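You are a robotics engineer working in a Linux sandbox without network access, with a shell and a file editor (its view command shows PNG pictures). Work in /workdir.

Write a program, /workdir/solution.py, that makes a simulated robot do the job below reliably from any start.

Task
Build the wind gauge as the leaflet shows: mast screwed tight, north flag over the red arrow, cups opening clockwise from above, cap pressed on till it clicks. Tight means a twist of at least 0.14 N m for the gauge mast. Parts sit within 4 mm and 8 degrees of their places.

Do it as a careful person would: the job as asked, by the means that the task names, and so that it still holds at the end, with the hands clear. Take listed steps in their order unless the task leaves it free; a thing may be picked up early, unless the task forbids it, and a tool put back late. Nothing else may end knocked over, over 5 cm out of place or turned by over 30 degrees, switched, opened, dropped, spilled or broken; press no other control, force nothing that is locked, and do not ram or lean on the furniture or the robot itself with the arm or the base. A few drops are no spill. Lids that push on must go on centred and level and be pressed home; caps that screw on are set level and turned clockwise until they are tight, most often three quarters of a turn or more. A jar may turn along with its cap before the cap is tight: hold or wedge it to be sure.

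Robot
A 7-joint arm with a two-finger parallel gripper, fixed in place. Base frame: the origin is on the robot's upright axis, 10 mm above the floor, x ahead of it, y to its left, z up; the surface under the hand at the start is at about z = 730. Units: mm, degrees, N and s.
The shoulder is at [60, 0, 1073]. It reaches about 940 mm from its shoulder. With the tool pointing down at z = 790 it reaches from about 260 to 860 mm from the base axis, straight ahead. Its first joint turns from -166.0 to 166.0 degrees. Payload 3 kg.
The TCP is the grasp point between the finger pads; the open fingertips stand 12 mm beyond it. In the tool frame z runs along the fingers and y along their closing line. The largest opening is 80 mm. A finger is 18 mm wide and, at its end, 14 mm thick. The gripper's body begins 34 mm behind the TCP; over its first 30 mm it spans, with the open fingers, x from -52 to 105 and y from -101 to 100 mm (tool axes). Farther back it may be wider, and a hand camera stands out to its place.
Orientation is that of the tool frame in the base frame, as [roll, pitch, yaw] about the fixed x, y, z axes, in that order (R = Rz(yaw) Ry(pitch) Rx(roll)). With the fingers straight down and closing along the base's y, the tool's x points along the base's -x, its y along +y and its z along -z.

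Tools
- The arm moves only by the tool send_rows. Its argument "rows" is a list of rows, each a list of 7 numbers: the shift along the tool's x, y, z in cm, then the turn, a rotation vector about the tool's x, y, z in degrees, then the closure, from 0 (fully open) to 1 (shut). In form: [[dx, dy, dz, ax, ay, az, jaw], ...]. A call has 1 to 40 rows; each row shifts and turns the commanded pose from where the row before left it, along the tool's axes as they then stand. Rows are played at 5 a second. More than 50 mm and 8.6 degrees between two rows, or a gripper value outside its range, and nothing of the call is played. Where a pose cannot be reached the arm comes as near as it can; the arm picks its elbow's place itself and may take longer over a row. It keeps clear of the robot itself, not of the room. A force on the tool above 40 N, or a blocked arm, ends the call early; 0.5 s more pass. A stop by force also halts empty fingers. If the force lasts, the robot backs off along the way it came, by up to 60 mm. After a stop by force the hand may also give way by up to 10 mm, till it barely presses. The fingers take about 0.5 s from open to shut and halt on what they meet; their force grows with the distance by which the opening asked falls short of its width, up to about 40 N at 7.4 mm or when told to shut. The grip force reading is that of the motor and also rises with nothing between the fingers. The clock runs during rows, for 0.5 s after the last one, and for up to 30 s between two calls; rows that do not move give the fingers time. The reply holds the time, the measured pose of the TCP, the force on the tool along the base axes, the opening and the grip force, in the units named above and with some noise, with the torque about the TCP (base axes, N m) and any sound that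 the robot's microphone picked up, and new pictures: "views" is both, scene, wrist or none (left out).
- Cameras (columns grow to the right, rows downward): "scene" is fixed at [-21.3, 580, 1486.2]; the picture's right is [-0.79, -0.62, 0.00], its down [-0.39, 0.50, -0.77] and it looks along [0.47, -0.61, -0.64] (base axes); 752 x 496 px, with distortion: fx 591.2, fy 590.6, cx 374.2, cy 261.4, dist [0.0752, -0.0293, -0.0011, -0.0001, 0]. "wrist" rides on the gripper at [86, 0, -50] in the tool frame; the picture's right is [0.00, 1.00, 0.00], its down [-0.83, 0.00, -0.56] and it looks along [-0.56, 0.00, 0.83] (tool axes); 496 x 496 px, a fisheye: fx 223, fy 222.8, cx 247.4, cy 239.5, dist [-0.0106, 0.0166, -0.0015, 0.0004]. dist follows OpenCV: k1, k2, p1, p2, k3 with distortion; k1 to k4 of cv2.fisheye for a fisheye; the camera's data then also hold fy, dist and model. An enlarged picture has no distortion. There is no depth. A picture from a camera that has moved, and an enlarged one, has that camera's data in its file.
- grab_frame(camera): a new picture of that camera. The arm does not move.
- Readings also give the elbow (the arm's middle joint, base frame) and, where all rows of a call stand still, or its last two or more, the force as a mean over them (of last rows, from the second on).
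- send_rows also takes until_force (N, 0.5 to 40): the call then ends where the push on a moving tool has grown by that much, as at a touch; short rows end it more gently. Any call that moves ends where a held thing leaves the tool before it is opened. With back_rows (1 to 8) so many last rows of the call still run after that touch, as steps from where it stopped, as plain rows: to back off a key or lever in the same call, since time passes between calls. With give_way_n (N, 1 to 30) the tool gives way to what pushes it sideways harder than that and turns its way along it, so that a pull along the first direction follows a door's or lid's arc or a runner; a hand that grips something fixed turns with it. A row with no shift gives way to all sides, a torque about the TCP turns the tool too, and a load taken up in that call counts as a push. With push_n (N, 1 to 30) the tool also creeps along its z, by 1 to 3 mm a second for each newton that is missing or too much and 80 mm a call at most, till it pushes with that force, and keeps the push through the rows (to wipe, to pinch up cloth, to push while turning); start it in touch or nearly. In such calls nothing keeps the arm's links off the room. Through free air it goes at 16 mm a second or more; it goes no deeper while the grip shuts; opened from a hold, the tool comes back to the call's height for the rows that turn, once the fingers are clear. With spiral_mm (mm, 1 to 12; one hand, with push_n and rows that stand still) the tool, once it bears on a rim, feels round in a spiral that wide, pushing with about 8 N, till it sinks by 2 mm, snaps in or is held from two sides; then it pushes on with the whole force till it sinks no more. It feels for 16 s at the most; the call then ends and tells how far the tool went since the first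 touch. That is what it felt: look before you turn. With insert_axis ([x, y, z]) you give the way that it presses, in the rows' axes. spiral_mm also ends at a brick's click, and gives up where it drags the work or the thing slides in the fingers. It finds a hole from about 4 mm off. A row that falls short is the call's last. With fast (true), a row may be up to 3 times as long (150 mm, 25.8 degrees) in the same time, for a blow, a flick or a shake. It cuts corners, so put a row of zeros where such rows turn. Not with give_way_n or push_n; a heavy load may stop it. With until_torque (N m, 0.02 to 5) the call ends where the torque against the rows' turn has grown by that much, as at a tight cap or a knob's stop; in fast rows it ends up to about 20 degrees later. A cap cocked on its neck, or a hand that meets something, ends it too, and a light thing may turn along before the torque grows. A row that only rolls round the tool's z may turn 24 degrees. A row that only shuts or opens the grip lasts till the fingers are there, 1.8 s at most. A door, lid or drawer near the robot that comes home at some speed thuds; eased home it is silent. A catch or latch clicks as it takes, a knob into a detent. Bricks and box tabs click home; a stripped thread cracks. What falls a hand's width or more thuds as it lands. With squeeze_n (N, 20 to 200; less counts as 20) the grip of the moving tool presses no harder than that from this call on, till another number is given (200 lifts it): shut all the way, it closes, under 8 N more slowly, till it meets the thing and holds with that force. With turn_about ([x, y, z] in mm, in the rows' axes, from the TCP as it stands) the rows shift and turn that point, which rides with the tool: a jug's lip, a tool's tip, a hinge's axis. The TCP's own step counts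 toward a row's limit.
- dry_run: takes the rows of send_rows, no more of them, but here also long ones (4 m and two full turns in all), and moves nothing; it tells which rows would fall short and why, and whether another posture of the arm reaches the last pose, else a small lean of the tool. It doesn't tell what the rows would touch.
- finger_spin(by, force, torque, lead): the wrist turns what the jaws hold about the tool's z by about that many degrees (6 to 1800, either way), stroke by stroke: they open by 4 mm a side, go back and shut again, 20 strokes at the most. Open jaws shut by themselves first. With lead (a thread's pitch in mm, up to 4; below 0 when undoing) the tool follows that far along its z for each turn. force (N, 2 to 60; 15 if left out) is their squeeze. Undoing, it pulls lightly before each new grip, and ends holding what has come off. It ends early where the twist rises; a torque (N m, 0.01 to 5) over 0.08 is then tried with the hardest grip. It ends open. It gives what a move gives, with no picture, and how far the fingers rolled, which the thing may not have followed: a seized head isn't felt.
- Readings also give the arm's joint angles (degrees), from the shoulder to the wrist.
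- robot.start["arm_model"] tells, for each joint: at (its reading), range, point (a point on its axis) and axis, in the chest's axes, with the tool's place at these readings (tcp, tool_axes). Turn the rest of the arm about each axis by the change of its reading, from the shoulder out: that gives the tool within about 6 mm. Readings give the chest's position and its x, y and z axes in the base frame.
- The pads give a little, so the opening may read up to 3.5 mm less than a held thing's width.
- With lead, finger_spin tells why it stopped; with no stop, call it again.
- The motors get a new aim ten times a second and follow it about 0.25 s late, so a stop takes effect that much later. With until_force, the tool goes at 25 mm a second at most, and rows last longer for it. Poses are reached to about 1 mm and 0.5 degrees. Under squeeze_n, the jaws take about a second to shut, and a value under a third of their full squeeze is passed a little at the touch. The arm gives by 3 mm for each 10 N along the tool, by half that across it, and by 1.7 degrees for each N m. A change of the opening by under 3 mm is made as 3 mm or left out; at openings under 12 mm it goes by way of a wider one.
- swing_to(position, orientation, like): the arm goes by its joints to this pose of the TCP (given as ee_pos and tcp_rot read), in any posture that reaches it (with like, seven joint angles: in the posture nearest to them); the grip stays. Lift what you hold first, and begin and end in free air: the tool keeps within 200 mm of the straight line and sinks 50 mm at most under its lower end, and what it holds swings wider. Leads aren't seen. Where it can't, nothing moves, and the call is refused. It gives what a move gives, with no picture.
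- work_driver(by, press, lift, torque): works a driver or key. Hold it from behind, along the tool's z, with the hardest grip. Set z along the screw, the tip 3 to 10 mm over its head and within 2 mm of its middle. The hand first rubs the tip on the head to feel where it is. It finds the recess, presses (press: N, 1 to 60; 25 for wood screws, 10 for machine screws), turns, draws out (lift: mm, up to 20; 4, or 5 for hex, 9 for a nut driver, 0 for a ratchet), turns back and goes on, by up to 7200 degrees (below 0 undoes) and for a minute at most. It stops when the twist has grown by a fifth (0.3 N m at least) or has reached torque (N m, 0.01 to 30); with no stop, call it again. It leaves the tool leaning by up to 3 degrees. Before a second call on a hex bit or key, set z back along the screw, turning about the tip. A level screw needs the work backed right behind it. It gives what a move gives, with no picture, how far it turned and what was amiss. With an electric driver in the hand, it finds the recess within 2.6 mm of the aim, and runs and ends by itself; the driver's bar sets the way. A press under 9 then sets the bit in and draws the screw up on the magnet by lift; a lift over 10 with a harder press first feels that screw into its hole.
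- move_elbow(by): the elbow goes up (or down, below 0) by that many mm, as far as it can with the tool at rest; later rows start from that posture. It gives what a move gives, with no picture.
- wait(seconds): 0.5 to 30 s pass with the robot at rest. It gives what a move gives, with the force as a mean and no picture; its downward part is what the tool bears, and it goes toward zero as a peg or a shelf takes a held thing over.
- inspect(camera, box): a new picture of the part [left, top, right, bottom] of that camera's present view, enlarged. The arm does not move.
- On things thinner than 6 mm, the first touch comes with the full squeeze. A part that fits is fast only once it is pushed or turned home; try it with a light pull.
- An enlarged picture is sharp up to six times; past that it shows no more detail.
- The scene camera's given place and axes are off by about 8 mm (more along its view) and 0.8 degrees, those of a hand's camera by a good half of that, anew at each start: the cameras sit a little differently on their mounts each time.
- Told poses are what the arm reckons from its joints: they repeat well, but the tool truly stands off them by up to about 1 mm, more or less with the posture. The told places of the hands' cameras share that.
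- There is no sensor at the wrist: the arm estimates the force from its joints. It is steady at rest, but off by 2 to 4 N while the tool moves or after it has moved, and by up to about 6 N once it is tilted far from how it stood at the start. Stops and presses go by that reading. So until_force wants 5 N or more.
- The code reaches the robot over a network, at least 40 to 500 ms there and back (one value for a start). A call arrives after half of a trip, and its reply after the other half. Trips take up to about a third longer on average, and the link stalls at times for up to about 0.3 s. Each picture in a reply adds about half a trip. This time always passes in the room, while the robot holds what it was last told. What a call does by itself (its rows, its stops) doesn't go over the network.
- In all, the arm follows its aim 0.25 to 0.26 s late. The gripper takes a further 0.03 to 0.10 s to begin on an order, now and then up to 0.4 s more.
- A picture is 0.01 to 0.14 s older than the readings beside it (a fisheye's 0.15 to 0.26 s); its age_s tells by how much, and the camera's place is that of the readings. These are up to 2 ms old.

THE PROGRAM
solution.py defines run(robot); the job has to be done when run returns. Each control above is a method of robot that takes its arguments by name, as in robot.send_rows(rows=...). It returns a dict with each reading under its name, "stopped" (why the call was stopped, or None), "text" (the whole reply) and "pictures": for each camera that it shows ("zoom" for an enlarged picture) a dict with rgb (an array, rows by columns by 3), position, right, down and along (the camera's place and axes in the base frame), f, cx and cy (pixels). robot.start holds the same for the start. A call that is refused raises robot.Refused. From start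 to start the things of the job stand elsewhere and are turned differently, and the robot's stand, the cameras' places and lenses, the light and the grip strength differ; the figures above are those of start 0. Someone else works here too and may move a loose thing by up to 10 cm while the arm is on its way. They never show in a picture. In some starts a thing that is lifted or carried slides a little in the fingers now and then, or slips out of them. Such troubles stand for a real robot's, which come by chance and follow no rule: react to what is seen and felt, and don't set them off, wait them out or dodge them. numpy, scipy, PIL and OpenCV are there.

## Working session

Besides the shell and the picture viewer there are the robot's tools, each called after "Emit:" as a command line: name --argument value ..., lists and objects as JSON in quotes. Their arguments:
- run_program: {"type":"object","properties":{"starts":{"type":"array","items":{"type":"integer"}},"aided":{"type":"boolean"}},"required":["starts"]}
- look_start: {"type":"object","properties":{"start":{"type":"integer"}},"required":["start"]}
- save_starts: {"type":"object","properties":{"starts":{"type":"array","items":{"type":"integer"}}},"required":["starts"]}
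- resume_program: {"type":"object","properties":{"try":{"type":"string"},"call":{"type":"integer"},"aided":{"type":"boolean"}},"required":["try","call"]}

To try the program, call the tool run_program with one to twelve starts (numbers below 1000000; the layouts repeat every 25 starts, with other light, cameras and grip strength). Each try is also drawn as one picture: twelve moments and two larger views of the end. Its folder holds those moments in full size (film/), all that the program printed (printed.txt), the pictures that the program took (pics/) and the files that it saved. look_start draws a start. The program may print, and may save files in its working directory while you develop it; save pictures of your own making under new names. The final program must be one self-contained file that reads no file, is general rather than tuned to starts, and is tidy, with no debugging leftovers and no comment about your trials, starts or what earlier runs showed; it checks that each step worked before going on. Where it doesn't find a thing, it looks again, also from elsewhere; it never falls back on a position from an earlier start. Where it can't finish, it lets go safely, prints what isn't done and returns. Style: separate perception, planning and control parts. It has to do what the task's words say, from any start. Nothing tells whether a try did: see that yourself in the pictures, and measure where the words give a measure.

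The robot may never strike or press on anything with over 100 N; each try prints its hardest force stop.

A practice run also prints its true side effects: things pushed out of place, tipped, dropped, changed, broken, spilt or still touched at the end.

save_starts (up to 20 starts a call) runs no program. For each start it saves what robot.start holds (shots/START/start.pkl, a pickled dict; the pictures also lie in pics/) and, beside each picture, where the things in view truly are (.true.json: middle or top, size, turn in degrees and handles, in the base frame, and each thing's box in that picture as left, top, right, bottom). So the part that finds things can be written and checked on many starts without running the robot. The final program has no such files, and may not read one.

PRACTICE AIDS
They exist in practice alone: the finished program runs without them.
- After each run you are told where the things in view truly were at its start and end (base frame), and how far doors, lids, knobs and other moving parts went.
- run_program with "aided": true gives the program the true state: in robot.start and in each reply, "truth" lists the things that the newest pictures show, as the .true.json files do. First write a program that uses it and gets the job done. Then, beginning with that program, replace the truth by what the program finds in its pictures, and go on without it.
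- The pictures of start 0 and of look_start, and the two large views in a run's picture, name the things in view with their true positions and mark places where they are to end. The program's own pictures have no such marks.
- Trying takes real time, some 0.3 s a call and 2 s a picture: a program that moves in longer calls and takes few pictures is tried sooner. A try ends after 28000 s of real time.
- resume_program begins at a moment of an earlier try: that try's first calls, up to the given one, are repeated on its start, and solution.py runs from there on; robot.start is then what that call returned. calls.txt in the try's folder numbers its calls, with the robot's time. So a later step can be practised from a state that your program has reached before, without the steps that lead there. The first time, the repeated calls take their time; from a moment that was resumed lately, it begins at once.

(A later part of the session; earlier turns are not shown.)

```bash
cd /workdir && cat src/10_geometry.py src/20_kit.py
```

```text
"""Builds the wind gauge of the leaflet.

The file has five parts: geometry, the kit's shapes, perception, planning and
control; the job at the end puts them together. Poses are 4 x 4 matrices, and
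lengths and angles are in mm and degrees.
"""
import contextlib
import functools
import itertools
from dataclasses import dataclass, replace

import cv2
import numpy as np
from scipy.optimize import least_squares
from scipy.spatial import ConvexHull, cKDTree
from scipy.spatial.distance import cdist
from scipy.spatial.transform import Rotation

# =============================================================================
# Geometry
# =============================================================================

UP = np.array([0.0, 0.0, 1.0])


def unit(v):
    v = np.asarray(v, float)
    return v / np.maximum(np.linalg.norm(v, axis=-1, keepdims=True), 1e-12)


def pose(position=(0, 0, 0), axes=None):
    T = np.eye(4)
    T[:3, 3] = position
    if axes is not None:
        T[:3, :3] = axes
    return T


def shift(x=0.0, y=0.0, z=0.0):
    return pose((x, y, z))


def turn(axis, degrees):
    i, j = {"x": (1, 2), "y": (2, 0), "z": (0, 1)}[axis]
    c, s = np.cos(np.radians(degrees)), np.sin(np.radians(degrees))
    T = np.eye(4)
    T[i, i], T[i, j], T[j, i], T[j, j] = c, -s, s, c
    return T


def inverse(T):
    return pose(-T[:3, :3].T @ T[:3, 3], T[:3, :3].T)


def apply(T, points):
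    return np.asarray(points, float) @ T[:3, :3].T + T[:3, 3]


def from_vector(v):
    """The pose with a shift v[:3] and a rotation vector v[3:]."""
    return pose(v[:3], cv2.Rodrigues(np.radians(np.asarray(v[3:], float)))[0])


def to_vector(T):
    return np.r_[T[:3, 3], Rotation.from_matrix(T[:3, :3]).as_rotvec(degrees=True)]


def gap(A, B):
    """The distance and the angle between two poses."""
    cosine = (np.sum(A[:3, :3] * B[:3, :3]) - 1) / 2
    return np.linalg.norm(A[:3, 3] - B[:3, 3]), np.degrees(np.arccos(np.clip(cosine, -1, 1)))


def angle_between(a, b):
    return np.degrees(np.arccos(np.clip(unit(a) @ unit(b), -1, 1)))


def heading(v):
    return np.degrees(np.arctan2(v[1], v[0]))


def upright(T):
    return pose(T[:3, 3]) @ turn("z", heading(T[:3, 0]))


def wrap(angle, period=360.0):
    return (angle + period / 2) % period - period / 2


class Solid:
    """A convex piece of one colour."""

    def __init__(self, corners, paint=None):
        self.corners = np.asarray(corners, float)
        self.paint = paint
        self.hull = ConvexHull(self.corners)
        self.planes = np.unique(self.hull.equations.round(5) + 0.0, axis=0)

    def moved(self, T):
        return Solid(apply(T, self.corners), self.paint)

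    def distance(self, points):
        """A lower bound of the distance to each point; below 0 inside."""
        return (self.planes[:, :3] @ points.T + self.planes[:, 3:]).max(axis=0)

    def edges(self):
        """Each edge's two ends and the normals of the two faces that meet in it."""
        hull = self.hull
        for a, neighbours in enumerate(hull.neighbors):
            for k, b in enumerate(neighbours):
                if a < b and hull.equations[a, :3] @ hull.equations[b, :3] < 0.9999:
                    ends = self.corners[np.delete(hull.simplices[a], k)]
                    yield ends[0], ends[1], hull.equations[a, :3], hull.equations[b, :3]


class Mark:
    """A flat convex patch on a face: a hole's mouth or a print."""

    def __init__(self, corners, normal, paint=None, outlined=True, depth=0.2):
        self.corners = np.asarray(corners, float)
        self.normal = np.asarray(normal, float)
        self.paint = paint
        self.outlined = outlined
        self.depth = depth

    def moved(self, T):
        return Mark(apply(T, self.corners), T[:3, :3] @ self.normal, self.paint, self.outlined, self.depth)

    def covers(self, points):
        rim = self.depth * self.normal
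        return Solid(np.r_[self.corners + rim, self.corners - rim]).distance(points) < 0

    def edges(self):
        if self.outlined:
            for a, b in zip(self.corners, np.roll(self.corners, 1, axis=0)):
                yield a, b, self.normal, self.normal


def rectangle(length, width, z, x=0.0):
    return [(x + i * length / 2, j * width / 2, z) for i, j in ((1, 1), (-1, 1), (-1, -1), (1, -1))]


def circle(radius, z, sides=32):
    angles = np.arange(sides) * 2 * np.pi / sides
    return [(radius * np.cos(a), radius * np.sin(a), z) for a in angles]


def box(xs, ys, zs, paint=None):
    return Solid(list(itertools.product(xs, ys, zs)), paint)


def lathe(profile, paint=None, sides=32):
    """A round solid about z from (radius, z) pairs."""
    return Solid([p for radius, z in profile for p in circle(radius, z, sides)], paint)


def sheet(outline, thickness, paint=None):
    """A plate in the x-z plane."""
    return Solid([(x, y, z) for x, z in outline for y in (-thickness / 2, thickness / 2)], paint)


class Shape:
    """A union of solids, with sample points along its edges and over its skin."""

    def __init__(self, solids, marks=(), spacing=None):
        self.solids, self.marks = list(solids), list(marks)
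        self.corners = np.concatenate([s.corners for s in self.solids])
        self.low, self.high = self.corners.min(axis=0), self.corners.max(axis=0)
        self.middle = (self.low + self.high) / 2
        self.radius = np.linalg.norm(self.corners - self.middle, axis=1).max()
        self._planes = np.concatenate([s.planes for s in self.solids])
        ends = np.cumsum([len(s.planes) for s in self.solids])
        self._faces = [slice(end - len(s.planes), end) for s, end in zip(self.solids, ends)]
        if spacing:
            self._sample_edges(spacing)
            self._sample_skin(spacing)

    def distance(self, points):
        """A lower bound of the distance to each point; below 0 inside."""
        heights = self._planes[:, :3] @ points.T + self._planes[:, 3:]
        return np.min([heights[faces].max(axis=0) for faces in self._faces], axis=0)

    def cloud(self):
        """Points a few mm apart all over the shape."""
        points = np.r_[self.corners, self.edge, self.skin]
        return points[np.unique(np.floor(points / 3.5), axis=0, return_index=True)[1]]

    def hides(self, eye, points):
        """Which points this shape hides from the eye."""
        hidden = np.zeros(len(points), bool)
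        rays = (points - eye).T
        for solid in self.solids:
            rate = solid.planes[:, :3] @ rays + 1e-12
            where = -(solid.planes[:, :3] @ eye + solid.planes[:, 3] + 0.05)[:, None] / rate
            enters = np.where(rate < 0, where, 0).max(axis=0)
            leaves = np.where(rate > 0, where, 1).min(axis=0)
            hidden |= enters < np.minimum(leaves, 1)
        return hidden

    def _sample_edges(self, spacing):
        samples = []
        for piece in self.solids + self.marks:
            rows = []
            for a, b, left, right in piece.edges():
                count = max(1, round(np.linalg.norm(b - a) / spacing))
                along = unit(b - a)
                rows += [(a + (b - a) * (k + 0.5) / count, along, left, right) for k in range(count)]
            if rows:
                rows = np.array(rows)
                samples.append(rows[self._shows(piece, rows)] if piece in self.solids else rows)
        self.edge, self.edge_along, self.edge_left, self.edge_right = (
            np.ascontiguousarray(a) for a in np.concatenate(samples).transpose(1, 0, 2))
        facing = np.sum(self.edge_left * self.edge_right, axis=1)
        self.edge_sharp = (facing < 0.8) | (facing > 0.99999)

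    def _shows(self, solid, rows):
        """Which edge samples are neither buried nor flush with a piece of the same colour."""
        point, _, left, right = rows.transpose(1, 0, 2)
        shows = np.ones(len(rows), bool)
        for other in self.solids:
            if other is not solid:
                a, b, c = (other.distance(point + 0.1 * unit(d)) < 0
                           for d in (left - right, right - left, left + right))
                shows &= ~(a & b & c) & ~((a ^ b) & ~c & (other.paint == solid.paint))
        return shows

    def _sample_skin(self, spacing):
        rng = np.random.default_rng(0)
        points, normals, paints = [], [], []
        for solid in self.solids:
            facets = solid.corners[solid.hull.simplices]
            areas = np.linalg.norm(np.cross(facets[:, 1] - facets[:, 0], facets[:, 2] - facets[:, 0]), axis=1) / 2
            chosen = np.searchsorted(np.cumsum(areas), np.arange(0, areas.sum() - 1e-6, spacing ** 2))
            points.append(np.einsum("nk,nkd->nd", rng.dirichlet((1, 1, 1), len(chosen)), facets[chosen]))
            normals.append(solid.hull.equations[chosen, :3])
            paints += [solid.paint] * len(chosen)
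        points, normals, paints = np.concatenate(points), np.concatenate(normals), np.array(paints, object)
        for mark in self.marks:
            paints[mark.covers(points)] = mark.paint
        outside = self.distance(points + 0.1 * normals) > 0
        self.skin, self.skin_normal, self.skin_paint = points[outside], normals[outside], paints[outside]


# =============================================================================
# The kit: shapes of the parts, and the ways in which they rest and are held
# =============================================================================
# Heights are counted from the tray, on the mast's axis.

BOSS_TOP, SQUARE_TOP, STUD_TOP = 50.2, 64.0, 74.1
ARM_HEIGHT, HUB_HEIGHT, TENON = 14.0, 18.0, 13.1
MAST_FOOT, MAST_LENGTH = 47.0, 164.4
THREAD_LENGTH, THREAD_PITCH = 5.0, 1.25
BEARING_HEIGHT, SLEEVE_HEIGHT, CAP_HEIGHT = 10.0, 58.0, 20.0
CUP_RADIUS, CUP_CENTRE = 29.0, 38.0
BEARING_LEVEL = SQUARE_TOP + MAST_FOOT
BOOM_LEVEL = BEARING_LEVEL + BEARING_HEIGHT
SLEEVE_LEVEL = BOOM_LEVEL + HUB_HEIGHT
ROTOR_LEVEL = SLEEVE_LEVEL + SLEEVE_HEIGHT
MAST_TOP = SQUARE_TOP + MAST_LENGTH
CAP_LEVEL = MAST_TOP - 9.4
CROSS_REACH, BOOM_REACH, ROTOR_REACH = 75.0, 65.0, 70.0
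CUP_AXIS = shift(z=CUP_CENTRE) @ turn("x", -90)
ARROW = Mark([(62.15, 0, 14.5), (29.9, 20.1, 14.5), (29.9, -20.1, 14.5)], UP, "red", depth=2.0)
LIGHT_SQUEEZE, FULL_SQUEEZE = 20.0, 200.0


def span(width):
    return -width / 2, width / 2


def base_shape():
    return Shape([box(span(129.35), span(129.35), (0.2, 13.4), "slate"),
                  lathe([(15, 13.4), (15, BOSS_TOP)]),
                  box(span(15.6), span(15.6), (BOSS_TOP, SQUARE_TOP)),
                  lathe([(3.95, SQUARE_TOP), (3.95, STUD_TOP - 1.5), (3, STUD_TOP)])], [ARROW], 2.0)


def spoke_turns(count):
    return [turn("z", 360 * k / count) for k in range(count)]


def spoked_shape(count, slot_radius, hub, hole, paint):
    """A hub with arms that each end in a slot."""
    arm = box((9, slot_radius + 9), span(12.1), (0, ARM_HEIGHT), paint)
    marks = [Mark(hole(hub.corners[:, 2].max()), UP), Mark(hole(0), -UP)]
    for T in spoke_turns(count):
        marks += [Mark(rectangle(10.45, 4.45, z, slot_radius), normal).moved(T)
                  for z, normal in ((ARM_HEIGHT, UP), (0, -UP))]
    return Shape([hub] + [arm.moved(T) for T in spoke_turns(count)], marks, 2.0)


def spinner_shape(count, slot_radius, paint):
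    return spoked_shape(count, slot_radius, lathe([(12, 0), (12, HUB_HEIGHT)], paint), lambda z: circle(4.2, z), paint)


def tube_shape(radius, height, paint):
    marks = [Mark(circle(4.25, height), UP), Mark(circle(4.25, 0), -UP)]
    return Shape([lathe([(radius, 0), (radius, height)], paint)], marks, 1.5)


def footed_shape(solids, marks=()):
    """A part on a wooden foot, whose tenon points down from the origin."""
    tenon = Solid(rectangle(10.1, 4, 0) + rectangle(10.1, 4, 3 - TENON) + rectangle(7.7, 1.6, -TENON), "wood")
    return Shape([box(span(19.8), span(11.5), (0, 9.8), "wood"), tenon, *solids], marks, 1.5)


def flag_shape(paint):
    letter = [(x, 0, z) for x, z in ((-8, 13), (8, 13), (8, 35), (-8, 35))]
    return footed_shape([box(span(32), span(1.6), (8, 40), paint)], [Mark(letter, (0, 1, 0), outlined=False, depth=1.0)])


def cup_shape():
    """The cup opens toward -y."""
    return footed_shape([lathe([(CUP_RADIUS, -9.6), (CUP_RADIUS, 6.1)], "red", 40).moved(CUP_AXIS),
                         lathe([(CUP_RADIUS - 1.2, 6.1), (21.5, 11.6)], "steel", 40).moved(CUP_AXIS),
                         lathe([(CUP_RADIUS - 0.3, -9.7), (CUP_RADIUS - 0.3, -9.0)], "steel", 40).moved(CUP_AXIS)])


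@dataclass
class Hold:
    """Two opposite sides of a part that the pads can take.

    The pads close along the frame's y. In its x-z plane, patch is where they may
    touch, and each anchor is a place for their middle: (x, z, cost).
    A rough hold has no patch: the part settles between the pads as it will.
    """
    frame: np.ndarray
    width: float
    patch: np.ndarray = None
    anchors: list = ()
    squeeze: float = FULL_SQUEEZE

    @property
    def is_rough(self):
        return self.patch is None


def patch(xs, zs):
    return np.array(list(itertools.product(*(np.arange(low, high + 0.01, 0.5 if xs[0] == xs[1] else 2) for low, high in (xs, zs)))))


def arm_holds(count, length):
    anchors = [(x, 7, 0.5 + (x - 28) / 25) for x in np.linspace(28, length - 9, 4)]
    return [Hold(T, 12.0, patch((16, length), (0, ARM_HEIGHT)), anchors) for T in spoke_turns(count)]


def round_holds(radius, heights, anchors, frame=np.eye(4)):
    return [Hold(frame @ turn("z", angle), 2 * radius, patch((0, 0), heights), [(0, z, cost) for z, cost in anchors])
            for angle in range(0, 180, 15)]


def foot_holds():
    return [Hold(turn("z", 90), 20.0, patch((-5, 5), (0, 8)), [(0, -2.5, 1.0)]),
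            Hold(turn("z", 90), 10.0, patch((-2, 2), (-10, 0)), [(0, -10.5, 2.0)])]


@dataclass(eq=False)
class Kind:
    """A kind of part.

    It looks the same after a turn of period degrees about its z; 0 stands for round.
    rests are the ways in which it usually lies, falls those after a tumble.
    """
    name: str
    shape: Shape
    period: float
    holds: list = ()
    rests: tuple = (np.eye(4),)
    falls: tuple = ()

    def twins(self, step=30):
        """The turns that leave the part looking the same."""
        return [turn("z", angle) for angle in np.arange(0, 360, self.period or step)]

    @property
    def has_tenon(self):
        return self.shape.low[2] < -1


def flag_kind(name, paint):
    edges = Hold(turn("z", 90), 32.0, patch((0, 0), (8, 40)), [(0, z, 0.5) for z in (13, 18, 24, 30, 35)], LIGHT_SQUEEZE)
    faces = Hold(np.eye(4), 1.6, patch((-16, 16), (12, 40)), [(0, 30, 0)])
    return Kind(name + " flag", flag_shape(paint), 180, [edges, faces, *foot_holds()], (turn("x", 100), np.eye(4)))


def vane_kind(name, outline, paint, anchors):
    faces = Hold(np.eye(4), 1.6, patch((-8, 20), (16, 32)), anchors)
    return Kind(name, footed_shape([sheet(outline, 1.6, paint)]), 360, [faces, *foot_holds()],
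                falls=(turn("x", 97), turn("x", -97)))


ON_SIDE, UPSIDE_DOWN = turn("x", 90), turn("x", 180)
BASE = Kind("base", base_shape(), 360)
CROSS = Kind("compass cross",
             spoked_shape(4, CROSS_REACH, box(span(30), span(30), (0, ARM_HEIGHT), "white"),
                          lambda z: rectangle(16.6, 16.6, z), "white"), 90,
             [Hold(turn("z", angle), 42.4, patch((0, 0), (0, ARM_HEIGHT)), [(0, 7, 0)]) for angle in (45, 135)]
             + arm_holds(4, CROSS_REACH + 9))
BOOM = Kind("vane boom", spinner_shape(2, BOOM_REACH, "blue"), 180, arm_holds(2, BOOM_REACH + 9), falls=(UPSIDE_DOWN,))
ROTOR = Kind("three-armed rotor", spinner_shape(3, ROTOR_REACH, "black"), 120, arm_holds(3, ROTOR_REACH + 9),
             falls=(UPSIDE_DOWN,))
BEARING = Kind("brass bearing", tube_shape(11, BEARING_HEIGHT, "brass"), 0,
               round_holds(11, (0, BEARING_HEIGHT), [(5, 0)]), falls=(ON_SIDE,))
SLEEVE = Kind("spacer sleeve", tube_shape(8, SLEEVE_HEIGHT, "pale"), 0,
              round_holds(8, (0, SLEEVE_HEIGHT), [(57, 0), (50, 0)]), falls=(ON_SIDE,))
CAP = Kind("mast cap", Shape([lathe([(9, 0), (9, 16), (5, CAP_HEIGHT)], "green")], [Mark(circle(4.1, 0), -UP)], 1.5), 0,
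           round_holds(9, (0, 16), [(10, 0), (15, 0), (18, 0)]), falls=(ON_SIDE, UPSIDE_DOWN))
MAST = Kind("gauge mast", Shape([lathe([(10, 0), (10, MAST_FOOT)], sides=12),
                                 lathe([(4, MAST_FOOT), (4, MAST_LENGTH - 3), (2.7, MAST_LENGTH)])], spacing=2.0), 0,
            round_holds(4, (MAST_FOOT, MAST_LENGTH - 3), [(MAST_LENGTH - 20, 0)]), falls=(turn("x", 93),))
TAIL = vane_kind("vane tail", [(-12, 8), (45, 8), (55, 50), (15, 50), (-12, 22)], "orange", [(3, 25, 0)])
POINTER = vane_kind("vane pointer", [(-10, 6), (40, 24), (-10, 42)], "black", [(1, 24, 0)])
FLAGS = [flag_kind(*pair) for pair in (("north", "red"), ("east", "yellow"), ("south", "green"), ("west", "purple"))]
NORTH, EAST, SOUTH, WEST = FLAGS
CUP = Kind("wind cup", cup_shape(), 360,
           round_holds(CUP_RADIUS, (-9.6, 6.1), [(-2, 0)], CUP_AXIS) + foot_holds(), (ON_SIDE, turn("x", -90), np.eye(4)))
SPINNERS = (BOOM, ROTOR)
KINDS = [CROSS, BOOM, ROTOR, MAST, TAIL, POINTER, CUP, CUP, CUP, *FLAGS, SLEEVE, CAP, BEARING]

# The tray that carries the base, in the base's frame: x is north, the rim is on the side of +y.
TABLE_LEVEL, TRAY_FRONT = -9.0, -210.0
HOLDERS = ([shift(165 + 72 * k, -45) for k in range(4)] + [shift(180 + 95 * k, 55) for k in range(3)]
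           + [shift(210, -144), shift(330, -144)])
HOLDER = Kind("holder", Shape([box(span(18), span(12), (0, ARM_HEIGHT))], [Mark(rectangle(10.45, 4.45, ARM_HEIGHT), UP)], 1.5), 180)
MAST_RING = shift(100, -150)
FITTINGS = [(Shape([box(span(109), (114, 120), (0, 12))], spacing=3.0), shift(109 * (k - 3.5))) for k in range(8)]
FITTINGS += [(Shape([lathe([(3, 0), (3, 20)], sides=8)], spacing=2.0), shift(-160, -105)),
             (Shape([lathe([(18, 0), (18, 20.5)], sides=16)], spacing=2.0), MAST_RING)]
GROUND = [box(span(872), (TRAY_FRONT, 120), (-60, 0)), box(span(1200), (-255, 600), (-90, TABLE_LEVEL))]
# Beyond the bench's end and behind the work there are other things, which the hand stays away from.
KEEP_OUT = [box((600, 900), (-900, 900), (-100, 900)), box(span(1300), (215, 700), (-100, 45)),
            box((270, 430), (180, 700), (-100, 45))]
LEAFLET = Kind("leaflet", Shape([box(span(420), (0, 1), (0, 302), "white").moved(turn("x", -29))], spacing=6.0), 360)
LEAFLET_BULK = Shape([Solid([(x, y, z) for x in span(424) for y, z in ((-2, -2), (146, 266), (250, -2))])], spacing=6.0)
LEAFLET_NEAREST = shift(0, 125, TABLE_LEVEL)
# Loose parts may be anywhere in this layer, so the hand only moves slowly in it.
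CLUTTER = box(span(1200), (-255, 600), (-90, 55))
```

```bash
cd /workdir && cat src/30_views.py src/32_search.py
```

```text
# =============================================================================
# Perception: views and the fitting of shapes to their edges
# =============================================================================

def camera_pose(picture):
    return pose(picture["position"], np.c_[picture["right"], picture["down"], picture["along"]])


def lens_pixels(lens, points):
    """Where points in the camera's frame fall in its whole, distorted picture."""
    x, y, z = np.atleast_2d(points).T
    k = np.r_[lens.get("dist", ()), np.zeros(5)]
    if lens.get("model") == "fisheye":
        r = np.maximum(np.hypot(x, y), 1e-9)
        a = np.arctan2(r, z)
        scale = a * (1 + k[0] * a ** 2 + k[1] * a ** 4 + k[2] * a ** 6 + k[3] * a ** 8) / r
    else:
        z = np.maximum(z, 1.0)
        r2 = np.minimum((x * x + y * y) / z ** 2, 1.0)
        scale = (1 + k[0] * r2 + k[1] * r2 ** 2 + k[4] * r2 ** 3) / z
    return np.c_[x * scale * lens["f"] + lens["cx"], y * scale * lens.get("fy", lens["f"]) + lens["cy"]]


class View:
    """An enlarged picture, which has no distortion, and the pose of its camera."""

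    def __init__(self, picture, camera):
        self.rgb = picture["rgb"]
        self.f = picture["f"]
        self.centre = np.array([picture["cx"], picture["cy"]])
        self.size = np.array(self.rgb.shape[1::-1])
        self.told = camera_pose(picture)
        self.camera = camera
        self.blockers = []
        self.tone = cv2.GaussianBlur(np.sqrt(self.rgb.astype(np.float32) + 12) * 16, (0, 0), 0.9)
        self._clues, self._erased = None, 0

    def paints(self):
        return paint_maps(self.rgb)

    def clues(self, point):
        """The coarse maps, at the scale that suits the first point asked about."""
        if self._clues is None:
            self._clues = Clues(self, point)
        for shape, T in self.blockers[self._erased:]:
            for solid in shape.solids if shape is not BASE.shape else ():
                self._clues.erase(self.project(apply(T, solid.corners)))
        self._erased = len(self.blockers)
        return self._clues

    def account_for(self, shape, T):
        """Notes a known thing: it hides what is behind it, and no other part is sought in it."""
        middle = apply(T, shape.middle)
        if self.contains(self.project(middle), -1.3 * shape.radius * self.pixels_per_mm(middle)):
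            self.blockers.append((shape, T))

    @property
    def eye(self):
        return self.camera[:3, 3]

    def local(self, points):
        return (points - self.eye) @ self.camera[:3, :3]

    def project(self, points):
        local = self.local(np.asarray(points, float))
        return local[..., :2] / np.maximum(local[..., 2:], 1.0) * self.f + self.centre

    def rays(self, pixels):
        flat = (np.asarray(pixels, float) - self.centre) / self.f
        return unit(np.concatenate([flat, np.ones_like(flat[..., :1])], axis=-1) @ self.camera[:3, :3].T)

    def on_level(self, pixels, z):
        rays = self.rays(pixels)
        return self.eye + rays * (z - self.eye[2]) / np.minimum(rays[..., 2:], -1e-3)

    def contains(self, pixels, border=2):
        return np.all((pixels >= border) & (pixels < self.size - 1 - border), axis=-1)

    def pixels_per_mm(self, point):
        return self.f / max(self.local(point)[2], 1.0)

    def hidden(self, points):
        hidden = np.zeros(len(points), bool)
        for shape, T in self.blockers:
            back = inverse(T)
            hidden |= shape.hides(apply(back, self.eye), apply(back, points))
        return hidden


def sample(image, pixels):
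    """The image's values between its pixels, for an n x m x 2 array of places."""
    return cv2.remap(image, pixels.astype(np.float32), None, cv2.INTER_LINEAR, borderMode=cv2.BORDER_REPLICATE)


def visible_edges(shape, T, view):
    """The indices of the shape's edge samples that the view shows."""
    eye = apply(inverse(T), view.eye)
    sight = eye - shape.edge
    left = np.einsum("nd,nd->n", sight, shape.edge_left) > 0
    right = np.einsum("nd,nd->n", sight, shape.edge_right) > 0
    index = np.flatnonzero((left ^ right) | (left & shape.edge_sharp))
    index = index[view.contains(view.project(apply(T, shape.edge[index])))]
    index = index[~shape.hides(eye, shape.edge[index])]
    return index[~view.hidden(apply(T, shape.edge[index]))]


def visible_skin(shape, T, view):
    """The indices of the shape's skin samples that the view shows."""
    eye = apply(inverse(T), view.eye)
    index = np.flatnonzero(np.einsum("nd,nd->n", unit(eye - shape.skin), shape.skin_normal) > 0.25)
    index = index[view.contains(view.project(apply(T, shape.skin[index])))]
    index = index[~shape.hides(eye, shape.skin[index])]
    return index[~view.hidden(apply(T, shape.skin[index]))]


def edge_pixels(shape, T, view, index):
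    """The pixels of these edge samples and the unit normals of their edges in the picture."""
    points = apply(T, shape.edge[index])
    pixels = view.project(points)
    along = unit(view.project(points + 0.1 * shape.edge_along[index] @ T[:3, :3].T) - pixels)
    return pixels, along[:, ::-1] * (1, -1)


@dataclass
class EdgeMatch:
    """Edge samples of a shape and the picture's edges found next to them."""
    view: View
    index: np.ndarray
    points: np.ndarray
    normals: np.ndarray
    targets: np.ndarray
    weights: np.ndarray
    scale: float

    def misses(self, T):
        """How far each sample lies from its edge, in pixels."""
        return np.sum(self.view.project(apply(T, self.points)) * self.normals, axis=1) - self.targets


def match_edges(shape, T, view, reach, index=None):
    """Looks up to reach mm to both sides of each visible edge for a step in colour."""
    index = visible_edges(shape, T, view) if index is None else index
    scale = view.pixels_per_mm(apply(T, shape.middle))
    if len(index) == 0:
        return EdgeMatch(view, index, np.zeros((0, 3)), np.zeros((0, 2)), np.zeros(0), np.zeros(0), scale)
    pixels, normals = edge_pixels(shape, T, view, index)
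    span = int(np.clip(np.ceil(reach * scale), 2, 40))
    steps = np.arange(-span - 2, span + 3)
    line = pixels[:, None] + steps[:, None] * normals[:, None]
    side = 1.5 * (normals[:, ::-1] * (1, -1))[:, None]
    before, middle, after = (sample(view.tone, line + k * side) for k in (-1, 0, 1))
    profile = (before + middle + after) / 3
    across = np.linalg.norm(profile[:, 2:] - profile[:, :-2], axis=2) / 2
    lengthwise = np.linalg.norm(after - before, axis=2)[:, 2:-2] / 3
    low, peak, high = across[:, :-2], across[:, 1:-1], across[:, 2:]
    strength = np.where((peak >= low) & (peak > high), np.maximum(peak - lengthwise - 1.0, 0), 0)
    merit = strength / (strength + 5.0) * np.exp(-0.7 * (steps[2:-2] / span) ** 2)
    row, best = np.arange(len(index)), merit.argmax(axis=1)
    low, peak, high, strength = (a[row, best] for a in (low, peak, high, strength))
    offsets = steps[2:-2][best] + np.clip(0.5 * (high - low) / np.maximum(2 * peak - low - high, 1e-6), -1, 1)
    targets = np.sum(pixels * normals, axis=1) + offsets
    return EdgeMatch(view, index, shape.edge[index], normals, targets, strength / (strength + 2.0), scale)


def edge_support(shape, T, views):
    """The share of the shape's visible edges that the views show at this pose."""
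    shares = []
    for view in views:
        match = match_edges(shape, T, view, 0.7)
        if len(match.index) >= 12:
            width = max(1.0, 0.35 * match.scale)
            shares.append(np.mean(np.minimum(1.5 * match.weights, 1) * np.exp(-0.5 * (match.misses(T) / width) ** 2)))
    return float(np.mean(shares)) if shares else 0.0


FREE = (30, 30, 30, 40, 40, 40)
LEVEL = (30, 30, 30, 0.01, 0.01, 40)


def fit_pose(shape, T, views, reaches=(3, 2, 1.2, 0.7), freedom=FREE, frame=None):
    """Moves the pose until the shape's edges lie on those of the views.

    freedom tells how far the pose may be off along and about the axes of frame,
    which by default are the base's axes through the shape's middle.
    """
    frame = pose(apply(T, shape.middle)) if frame is None else frame
    start = inverse(frame) @ T
    prior = np.diag(1 / np.square(freedom, dtype=float))
    change = np.zeros(6)
    for reach in reaches:
        matches = [m for m in (match_edges(shape, T, view, reach) for view in views) if len(m.index)]
        for narrowing in (0.7, 0.45, 0.3):
            normal, gradient = prior.copy(), prior @ change
            for match in matches:
                misses = match.misses(T)
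                slopes = _slopes(match, T, frame, change[:3])
                width = max(0.7, narrowing * reach * match.scale)
                weights = 0.1 * match.weights / (1 + (misses / width) ** 2) ** 2
                normal += slopes.T @ (slopes * weights[:, None])
                gradient += slopes.T @ (weights * misses)
            change -= np.linalg.solve(normal + np.eye(6) * 2e-3, gradient)
            T = frame @ from_vector(change) @ start
    return T


def _slopes(match, T, frame, pivot):
    """How each miss grows with shifts along and turns about the frame's axes."""
    view, points = match.view, apply(T, match.points)
    local = view.local(points)
    depth = local[:, 2:]
    slope = np.c_[match.normals, -np.sum(match.normals * local[:, :2] / depth, axis=1)] * view.f / depth
    slope = slope @ view.camera[:3, :3].T @ frame[:3, :3]
    return np.c_[slope, np.radians(np.cross(apply(inverse(frame), points) - pivot, slope))]


# =============================================================================
# Perception: the search for a part's pose
# =============================================================================

# The ranges of hue, saturation and brightness (against the picture's median) in which each paint shows.
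ANY = (-1000, 1000)
PAINTS = {"red": ((-12, 14), (0.48, 1), ANY), "orange": ((18, 32), (0.5, 1), ANY),
          "yellow": ((40, 64), (0.48, 1), ANY), "brass": ((38, 70), (0.1, 1), (0.6, 9)),
          "green": ((85, 165), (0.24, 1), ANY), "blue": ((195, 240), (0.26, 1), ANY),
          "purple": ((255, 325), (0.2, 1), ANY), "wood": ((21, 37), (0.48, 1), ANY),
          "white": (ANY, (0, 0.26), (0.75, 9)), "pale": (ANY, (0, 0.4), (0.6, 9)),
          "black": (ANY, (0, 0.5), (0, 0.62)), "slate": (ANY, (0, 0.2), (0.2, 1.3)), "steel": (ANY, (0, 0.24), ANY)}
RED = list(PAINTS).index("red")
GRID = 2.0
DIRECTIONS = 8


def paint_maps(rgb):
    """For each paint, how well each pixel agrees with it."""
    def within(values, limits, softness):
        return np.clip(1 + np.minimum(values - limits[0], limits[1] - values) / softness, 0, 1)

    hue, saturation, value = cv2.split(cv2.cvtColor(cv2.blur(rgb.astype(np.float32) / 255, (3, 3)), cv2.COLOR_RGB2HSV))
    value = value / max(np.median(value), 0.1)
    return np.array([within(wrap(hue - np.mean(h)) + np.mean(h), h, 5) * within(saturation, s, 0.1) * within(value, v, 0.2)
                     for h, s, v in PAINTS.values()], np.float32)


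def edge_maps(tone):
    """For each direction of an edge's normal, how clearly each pixel shows such an edge."""
    gx, gy = (cv2.Sobel(tone, -1, *order, scale=1 / 8) for order in ((1, 0), (0, 1)))
    angles = np.arange(DIRECTIONS) * np.pi / DIRECTIONS
    across = np.array([np.linalg.norm(gx * float(np.cos(a)) + gy * float(np.sin(a)), axis=2) for a in angles])
    strength = np.maximum(across - 1.7 * np.roll(across, DIRECTIONS // 2, axis=0) - 1.0, 0)
    return strength / (strength + 2.5)


def paint_numbers(shape):
    """The number of each skin sample's paint; -1 where it has none."""
    numbers = {paint: k for k, paint in enumerate(PAINTS)}
    return np.array([numbers.get(paint, -1) for paint in shape.skin_paint])


class Clues:
    """Coarse maps of a view's edges and paints, in which many poses are scored quickly."""
    BORDER, UNSEEN = 120, 50

    def __init__(self, view, point):
        self.step = max(1.0, GRID * view.pixels_per_mm(point))
        spread = cv2.getStructuringElement(cv2.MORPH_ELLIPSE, (int(1.3 * self.step) | 1,) * 2)
        layers = [cv2.GaussianBlur(cv2.dilate(m, spread), (0, 0), 0.4 * self.step) for m in edge_maps(view.tone)]
        layers = [cv2.resize(m, None, fx=1 / self.step, fy=1 / self.step, interpolation=cv2.INTER_AREA)
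                  for m in [*layers, *view.paints]]
        self.maps = np.pad((np.array(layers) * 255).astype(np.uint8), ((0, 0), (self.BORDER,) * 2, (self.BORDER,) * 2),
                           constant_values=self.UNSEEN)

    def erase(self, outline):
        """Forgets what lies within these pixels' hull: it is accounted for."""
        hull = cv2.convexHull(np.floor((outline + 0.5) / self.step).astype(np.int32) + self.BORDER)
        mask = cv2.fillConvexPoly(np.zeros(self.maps.shape[1:], np.uint8), hull, 1)
        self.maps[:, cv2.dilate(mask, None) > 0] = self.UNSEEN

    def scores(self, layers, pixels, steps):
        """The mean clue under these samples, for every shift of up to so many steps."""
        if len(layers) == 0:
            return np.full((2 * steps + 1,) * 2, 0.5)
        windows = np.lib.stride_tricks.sliding_window_view(self.maps, (2 * steps + 1,) * 2, axis=(1, 2))
        corners = np.floor((pixels + 0.5) / self.step).astype(int) + self.BORDER - steps
        x, y = np.clip(corners, 0, np.array(windows.shape[2:0:-1]) - 1).T
        return windows[layers, y, x].sum(axis=0, dtype=np.uint16) / (255.0 * len(layers))


def thinned(index, count):
    return index if len(index) <= count else index[np.linspace(0, len(index) - 1, count).astype(int)]


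class Template:
    """A shape's samples, for coarse scoring."""

    def __init__(self, shape):
        self.shape = shape
        paints = paint_numbers(shape)
        self.painted = thinned(np.flatnonzero(paints >= 0), 200)
        self.paints = paints

    def may_show(self, view, spot, reach):
        """Whether the view has edges and the shape's main paint near the spot."""
        clues = view.clues(spot)
        x, y = (view.project(spot + 10 * UP) / clues.step).astype(int) + clues.BORDER
        steps = int((reach + 10) / GRID)
        window = clues.maps[:, y - steps:y + steps + 1, x - steps:x + steps + 1]
        likely = window[:DIRECTIONS].max(axis=0) > 100
        if len(self.painted):
            likely &= window[DIRECTIONS + np.bincount(self.paints[self.painted]).argmax()] > 100
        return likely.sum() >= 6

    def best_shift(self, T, view, steps):
        """The best score among shifts of the pose across the view, and that shift in pixels."""
        shape = self.shape
        clues = view.clues(apply(T, shape.middle))
        sight = unit(apply(inverse(T), view.eye) - shape.middle)
        left, right = shape.edge_left @ sight > 0, shape.edge_right @ sight > 0
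        pixels, normals = edge_pixels(shape, T, view, thinned(np.flatnonzero((left ^ right) | (left & shape.edge_sharp)), 110))
        layers = np.round(np.arctan2(normals[:, 1], normals[:, 0]) * DIRECTIONS / np.pi).astype(int) % DIRECTIONS
        skin = self.painted[shape.skin_normal[self.painted] @ sight > 0.3]
        paint = clues.scores(DIRECTIONS + self.paints[skin], view.project(apply(T, shape.skin[skin])), steps)
        scores = clues.scores(layers, pixels, steps) * (0.15 + paint)
        y, x = np.unravel_index(scores.argmax(), scores.shape)
        return scores[y, x], (np.array([x, y]) - steps) * clues.step

    def slid(self, T, view, reach):
        """The pose shifted on its level, by about reach at most, to where it scores best; and that score."""
        middle = apply(T, self.shape.middle)
        score, offset = self.best_shift(T, view, int(np.ceil(reach / GRID)))
        return score, shift(*view.on_level(view.project(middle) + offset, middle[2]) - middle) @ T

    def at_best_height(self, T, view, views):
        """The pose shifted along the view's line of sight to where the other views agree best."""
        middle = apply(T, self.shape.middle)
        ray = (view.eye - middle) / (view.eye - middle)[2]
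        others = [other for other in views if other is not view]
        poses = [shift(*ray * rise) @ T for rise in (0, 4, -4, -9, 8, 13, -14, 18)]
        return max(poses, key=lambda P: sum(self.best_shift(P, other, 0)[0] for other in others))


def paint_support(shape, T, views):
    """The share of the shape's visible paint that the views show at this pose."""
    paints = paint_numbers(shape)
    values = []
    for view in views:
        index = visible_skin(shape, T, view)
        index = index[paints[index] >= 0]
        x, y = view.project(apply(T, shape.skin[index])).round().astype(int).T
        values.append(view.paints[paints[index], y, x])
    values = np.concatenate(values) if values else []
    return float(np.mean(values)) if len(values) else 0.7


def support(shape, T, views):
    """How well the views bear out the pose, from 0 to 1."""
    return edge_support(shape, T, views) * min(1.0, 0.2 + 1.25 * paint_support(shape, T, views))


def resting_turns(kind, unusual):
    """Orientations in which the part rests on a level top; unusual ones are those of a fallen or leaning part."""
    def all_round(rest, period, spacing):
        count = int(np.radians(period) * kind.shape.radius / spacing) + 1
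        return [turn("z", yaw) @ rest for yaw in np.linspace(0, period, count, endpoint=False)]

    turns = []
    for rest in kind.falls if unusual else kind.rests:
        turns += all_round(rest, kind.period if abs(rest[2, 2]) > 0.99 else 360, 4.5)
    if unusual and kind.period:
        for rest, lean in itertools.product(kind.rests, (22, 45) if kind.shape.radius < 60 else (9,)):
            for way in np.arange(0, kind.period if rest[2, 2] > 0.99 else 360, 45):
                turns += all_round(turn("x", lean) @ turn("z", way) @ rest, 360, 6.5)
    return turns


def set_down(shape, turned, spot):
    """The pose with this orientation whose middle is over the spot and whose lowest point is on its level."""
    middle = apply(turned, shape.middle)
    return shift(spot[0] - middle[0], spot[1] - middle[1], spot[2] - (shape.corners @ turned[2, :3]).min()) @ turned


def showing(views, point, border=2):
    """The views that show the point, those that show it best first."""
    def merit(view):
        return view.pixels_per_mm(point) * (1.2 - np.abs(view.project(point) / view.size * 2 - 1).max())

    return sorted((view for view in views if view.contains(view.project(point), border)), key=merit, reverse=True)


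def distinct(scored, shape, count, at_one_place):
    """The best of (score, pose, ...) entries, leaving out those that are much like better ones."""
    kept, middles = [], []
    for entry in sorted(scored, key=lambda e: -e[0]):
        T = entry[1] @ shift(*shape.middle)
        gaps = np.reshape([gap(T, other) for other in middles], (-1, 2))
        if not np.any(np.all(gaps < (7, 25), axis=1)) and np.sum(gaps[:, 0] < 35) < at_one_place:
            kept.append(entry)
            middles.append(T)
            if len(kept) == count:
                break
    return kept


def refine(shape, T, views, reaches=(3.5, 2.5, 1.5, 1.0, 0.7)):
    """The fitted pose near T and its support."""
    views = showing(views, apply(T, shape.middle))[:3]
    T = fit_pose(shape, T, views, reaches, (20, 20, 5, 6, 6, 30))
    return support(shape, T, views), T


def ring_evidence(T, views):
    """How clearly the views show the ring in a cup's bottom where this pose puts it."""
    radii, angles = np.meshgrid(np.arange(17.0, 23.5, 0.3), np.radians(np.arange(0, 360, 6)))
    ring = np.stack([radii * np.cos(angles), np.full_like(radii, 10.6), CUP_CENTRE + radii * np.sin(angles)], axis=-1)
    offsets = [(x, 0, z) for x, z in itertools.product(np.linspace(-1.2, 1.2, 5), repeat=2)]

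    def roundness(view, offset):
        slopes = np.diff(sample(view.tone, view.project(apply(T, ring + offset))).mean(axis=2), axis=1)
        return np.linalg.norm(np.mean(slopes / (np.linalg.norm(slopes, axis=1, keepdims=True) + 4), axis=0))

    facing = [view for view in views if abs(unit(view.eye - T[:3, 3]) @ T[:3, 1]) > 0.55]
    return sum(max(roundness(view, offset) for offset in offsets) for view in facing) / max(len(facing), 1)


def right_side_up(fit, views):
    """A cup's outline is nearly the same either way round; the ring in its bottom tells which way it faces."""
    views = showing(views, apply(fit[1], CUP.shape.middle))[:3]
    other = refine(CUP.shape, fit[1] @ shift(y=-2) @ turn("z", 180), views)
    return max(fit, other, key=lambda entry: entry[0] + ring_evidence(entry[1], views)) if views else fit


def arrow_north(fit, views):
    """The base's outline is the same after each quarter turn; the red arrow tells which way it faces."""
    marks = BASE.shape.skin[BASE.shape.skin_paint == ARROW.paint]

    def redness(T):
        return max(sample(view.paints[RED], view.project(apply(T, marks))[None]).mean() for view in views)

    T = max((fit[1] @ quarter for quarter in spoke_turns(4)), key=redness)
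    return fit[0] * min(1.0, 2 * redness(T)), T


def search(kind, views, spots, reach, unusual=False):
    """The likeliest (support, pose) entries for a part whose middle is within reach of a point over one of the spots."""
    template = Template(kind.shape)
    turns = resting_turns(kind, unusual)
    guesses = []
    for spot in spots:
        for view in showing(views, spot, -30)[:1]:
            if template.may_show(view, spot, reach):
                guesses += [(*template.slid(set_down(kind.shape, turned, spot), view, reach), view) for turned in turns]
    fits = []
    for _, T, view in distinct(guesses, kind.shape, 8, 6 if len(spots) == 1 else 3):
        T = template.at_best_height(T, view, showing(views, apply(T, kind.shape.middle)))
        fit = refine(kind.shape, T, views)
        disambiguate = {CUP: right_side_up, BASE: arrow_north}.get(kind)
        fits.append(disambiguate(fit, views) if disambiguate and fit[0] > 0.3 else fit)
    return sorted(fits, key=lambda fit: -fit[0])


def red_spots(view, level):
    """Where on this level the view shows patches of red."""
    _, _, stats, centres = cv2.connectedComponentsWithStats((view.paints[RED] > 0.6).astype(np.uint8))
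    largest = 1 + np.argsort(-stats[1:, cv2.CC_STAT_AREA])[:15]
    return view.on_level(centres[largest], level)
```

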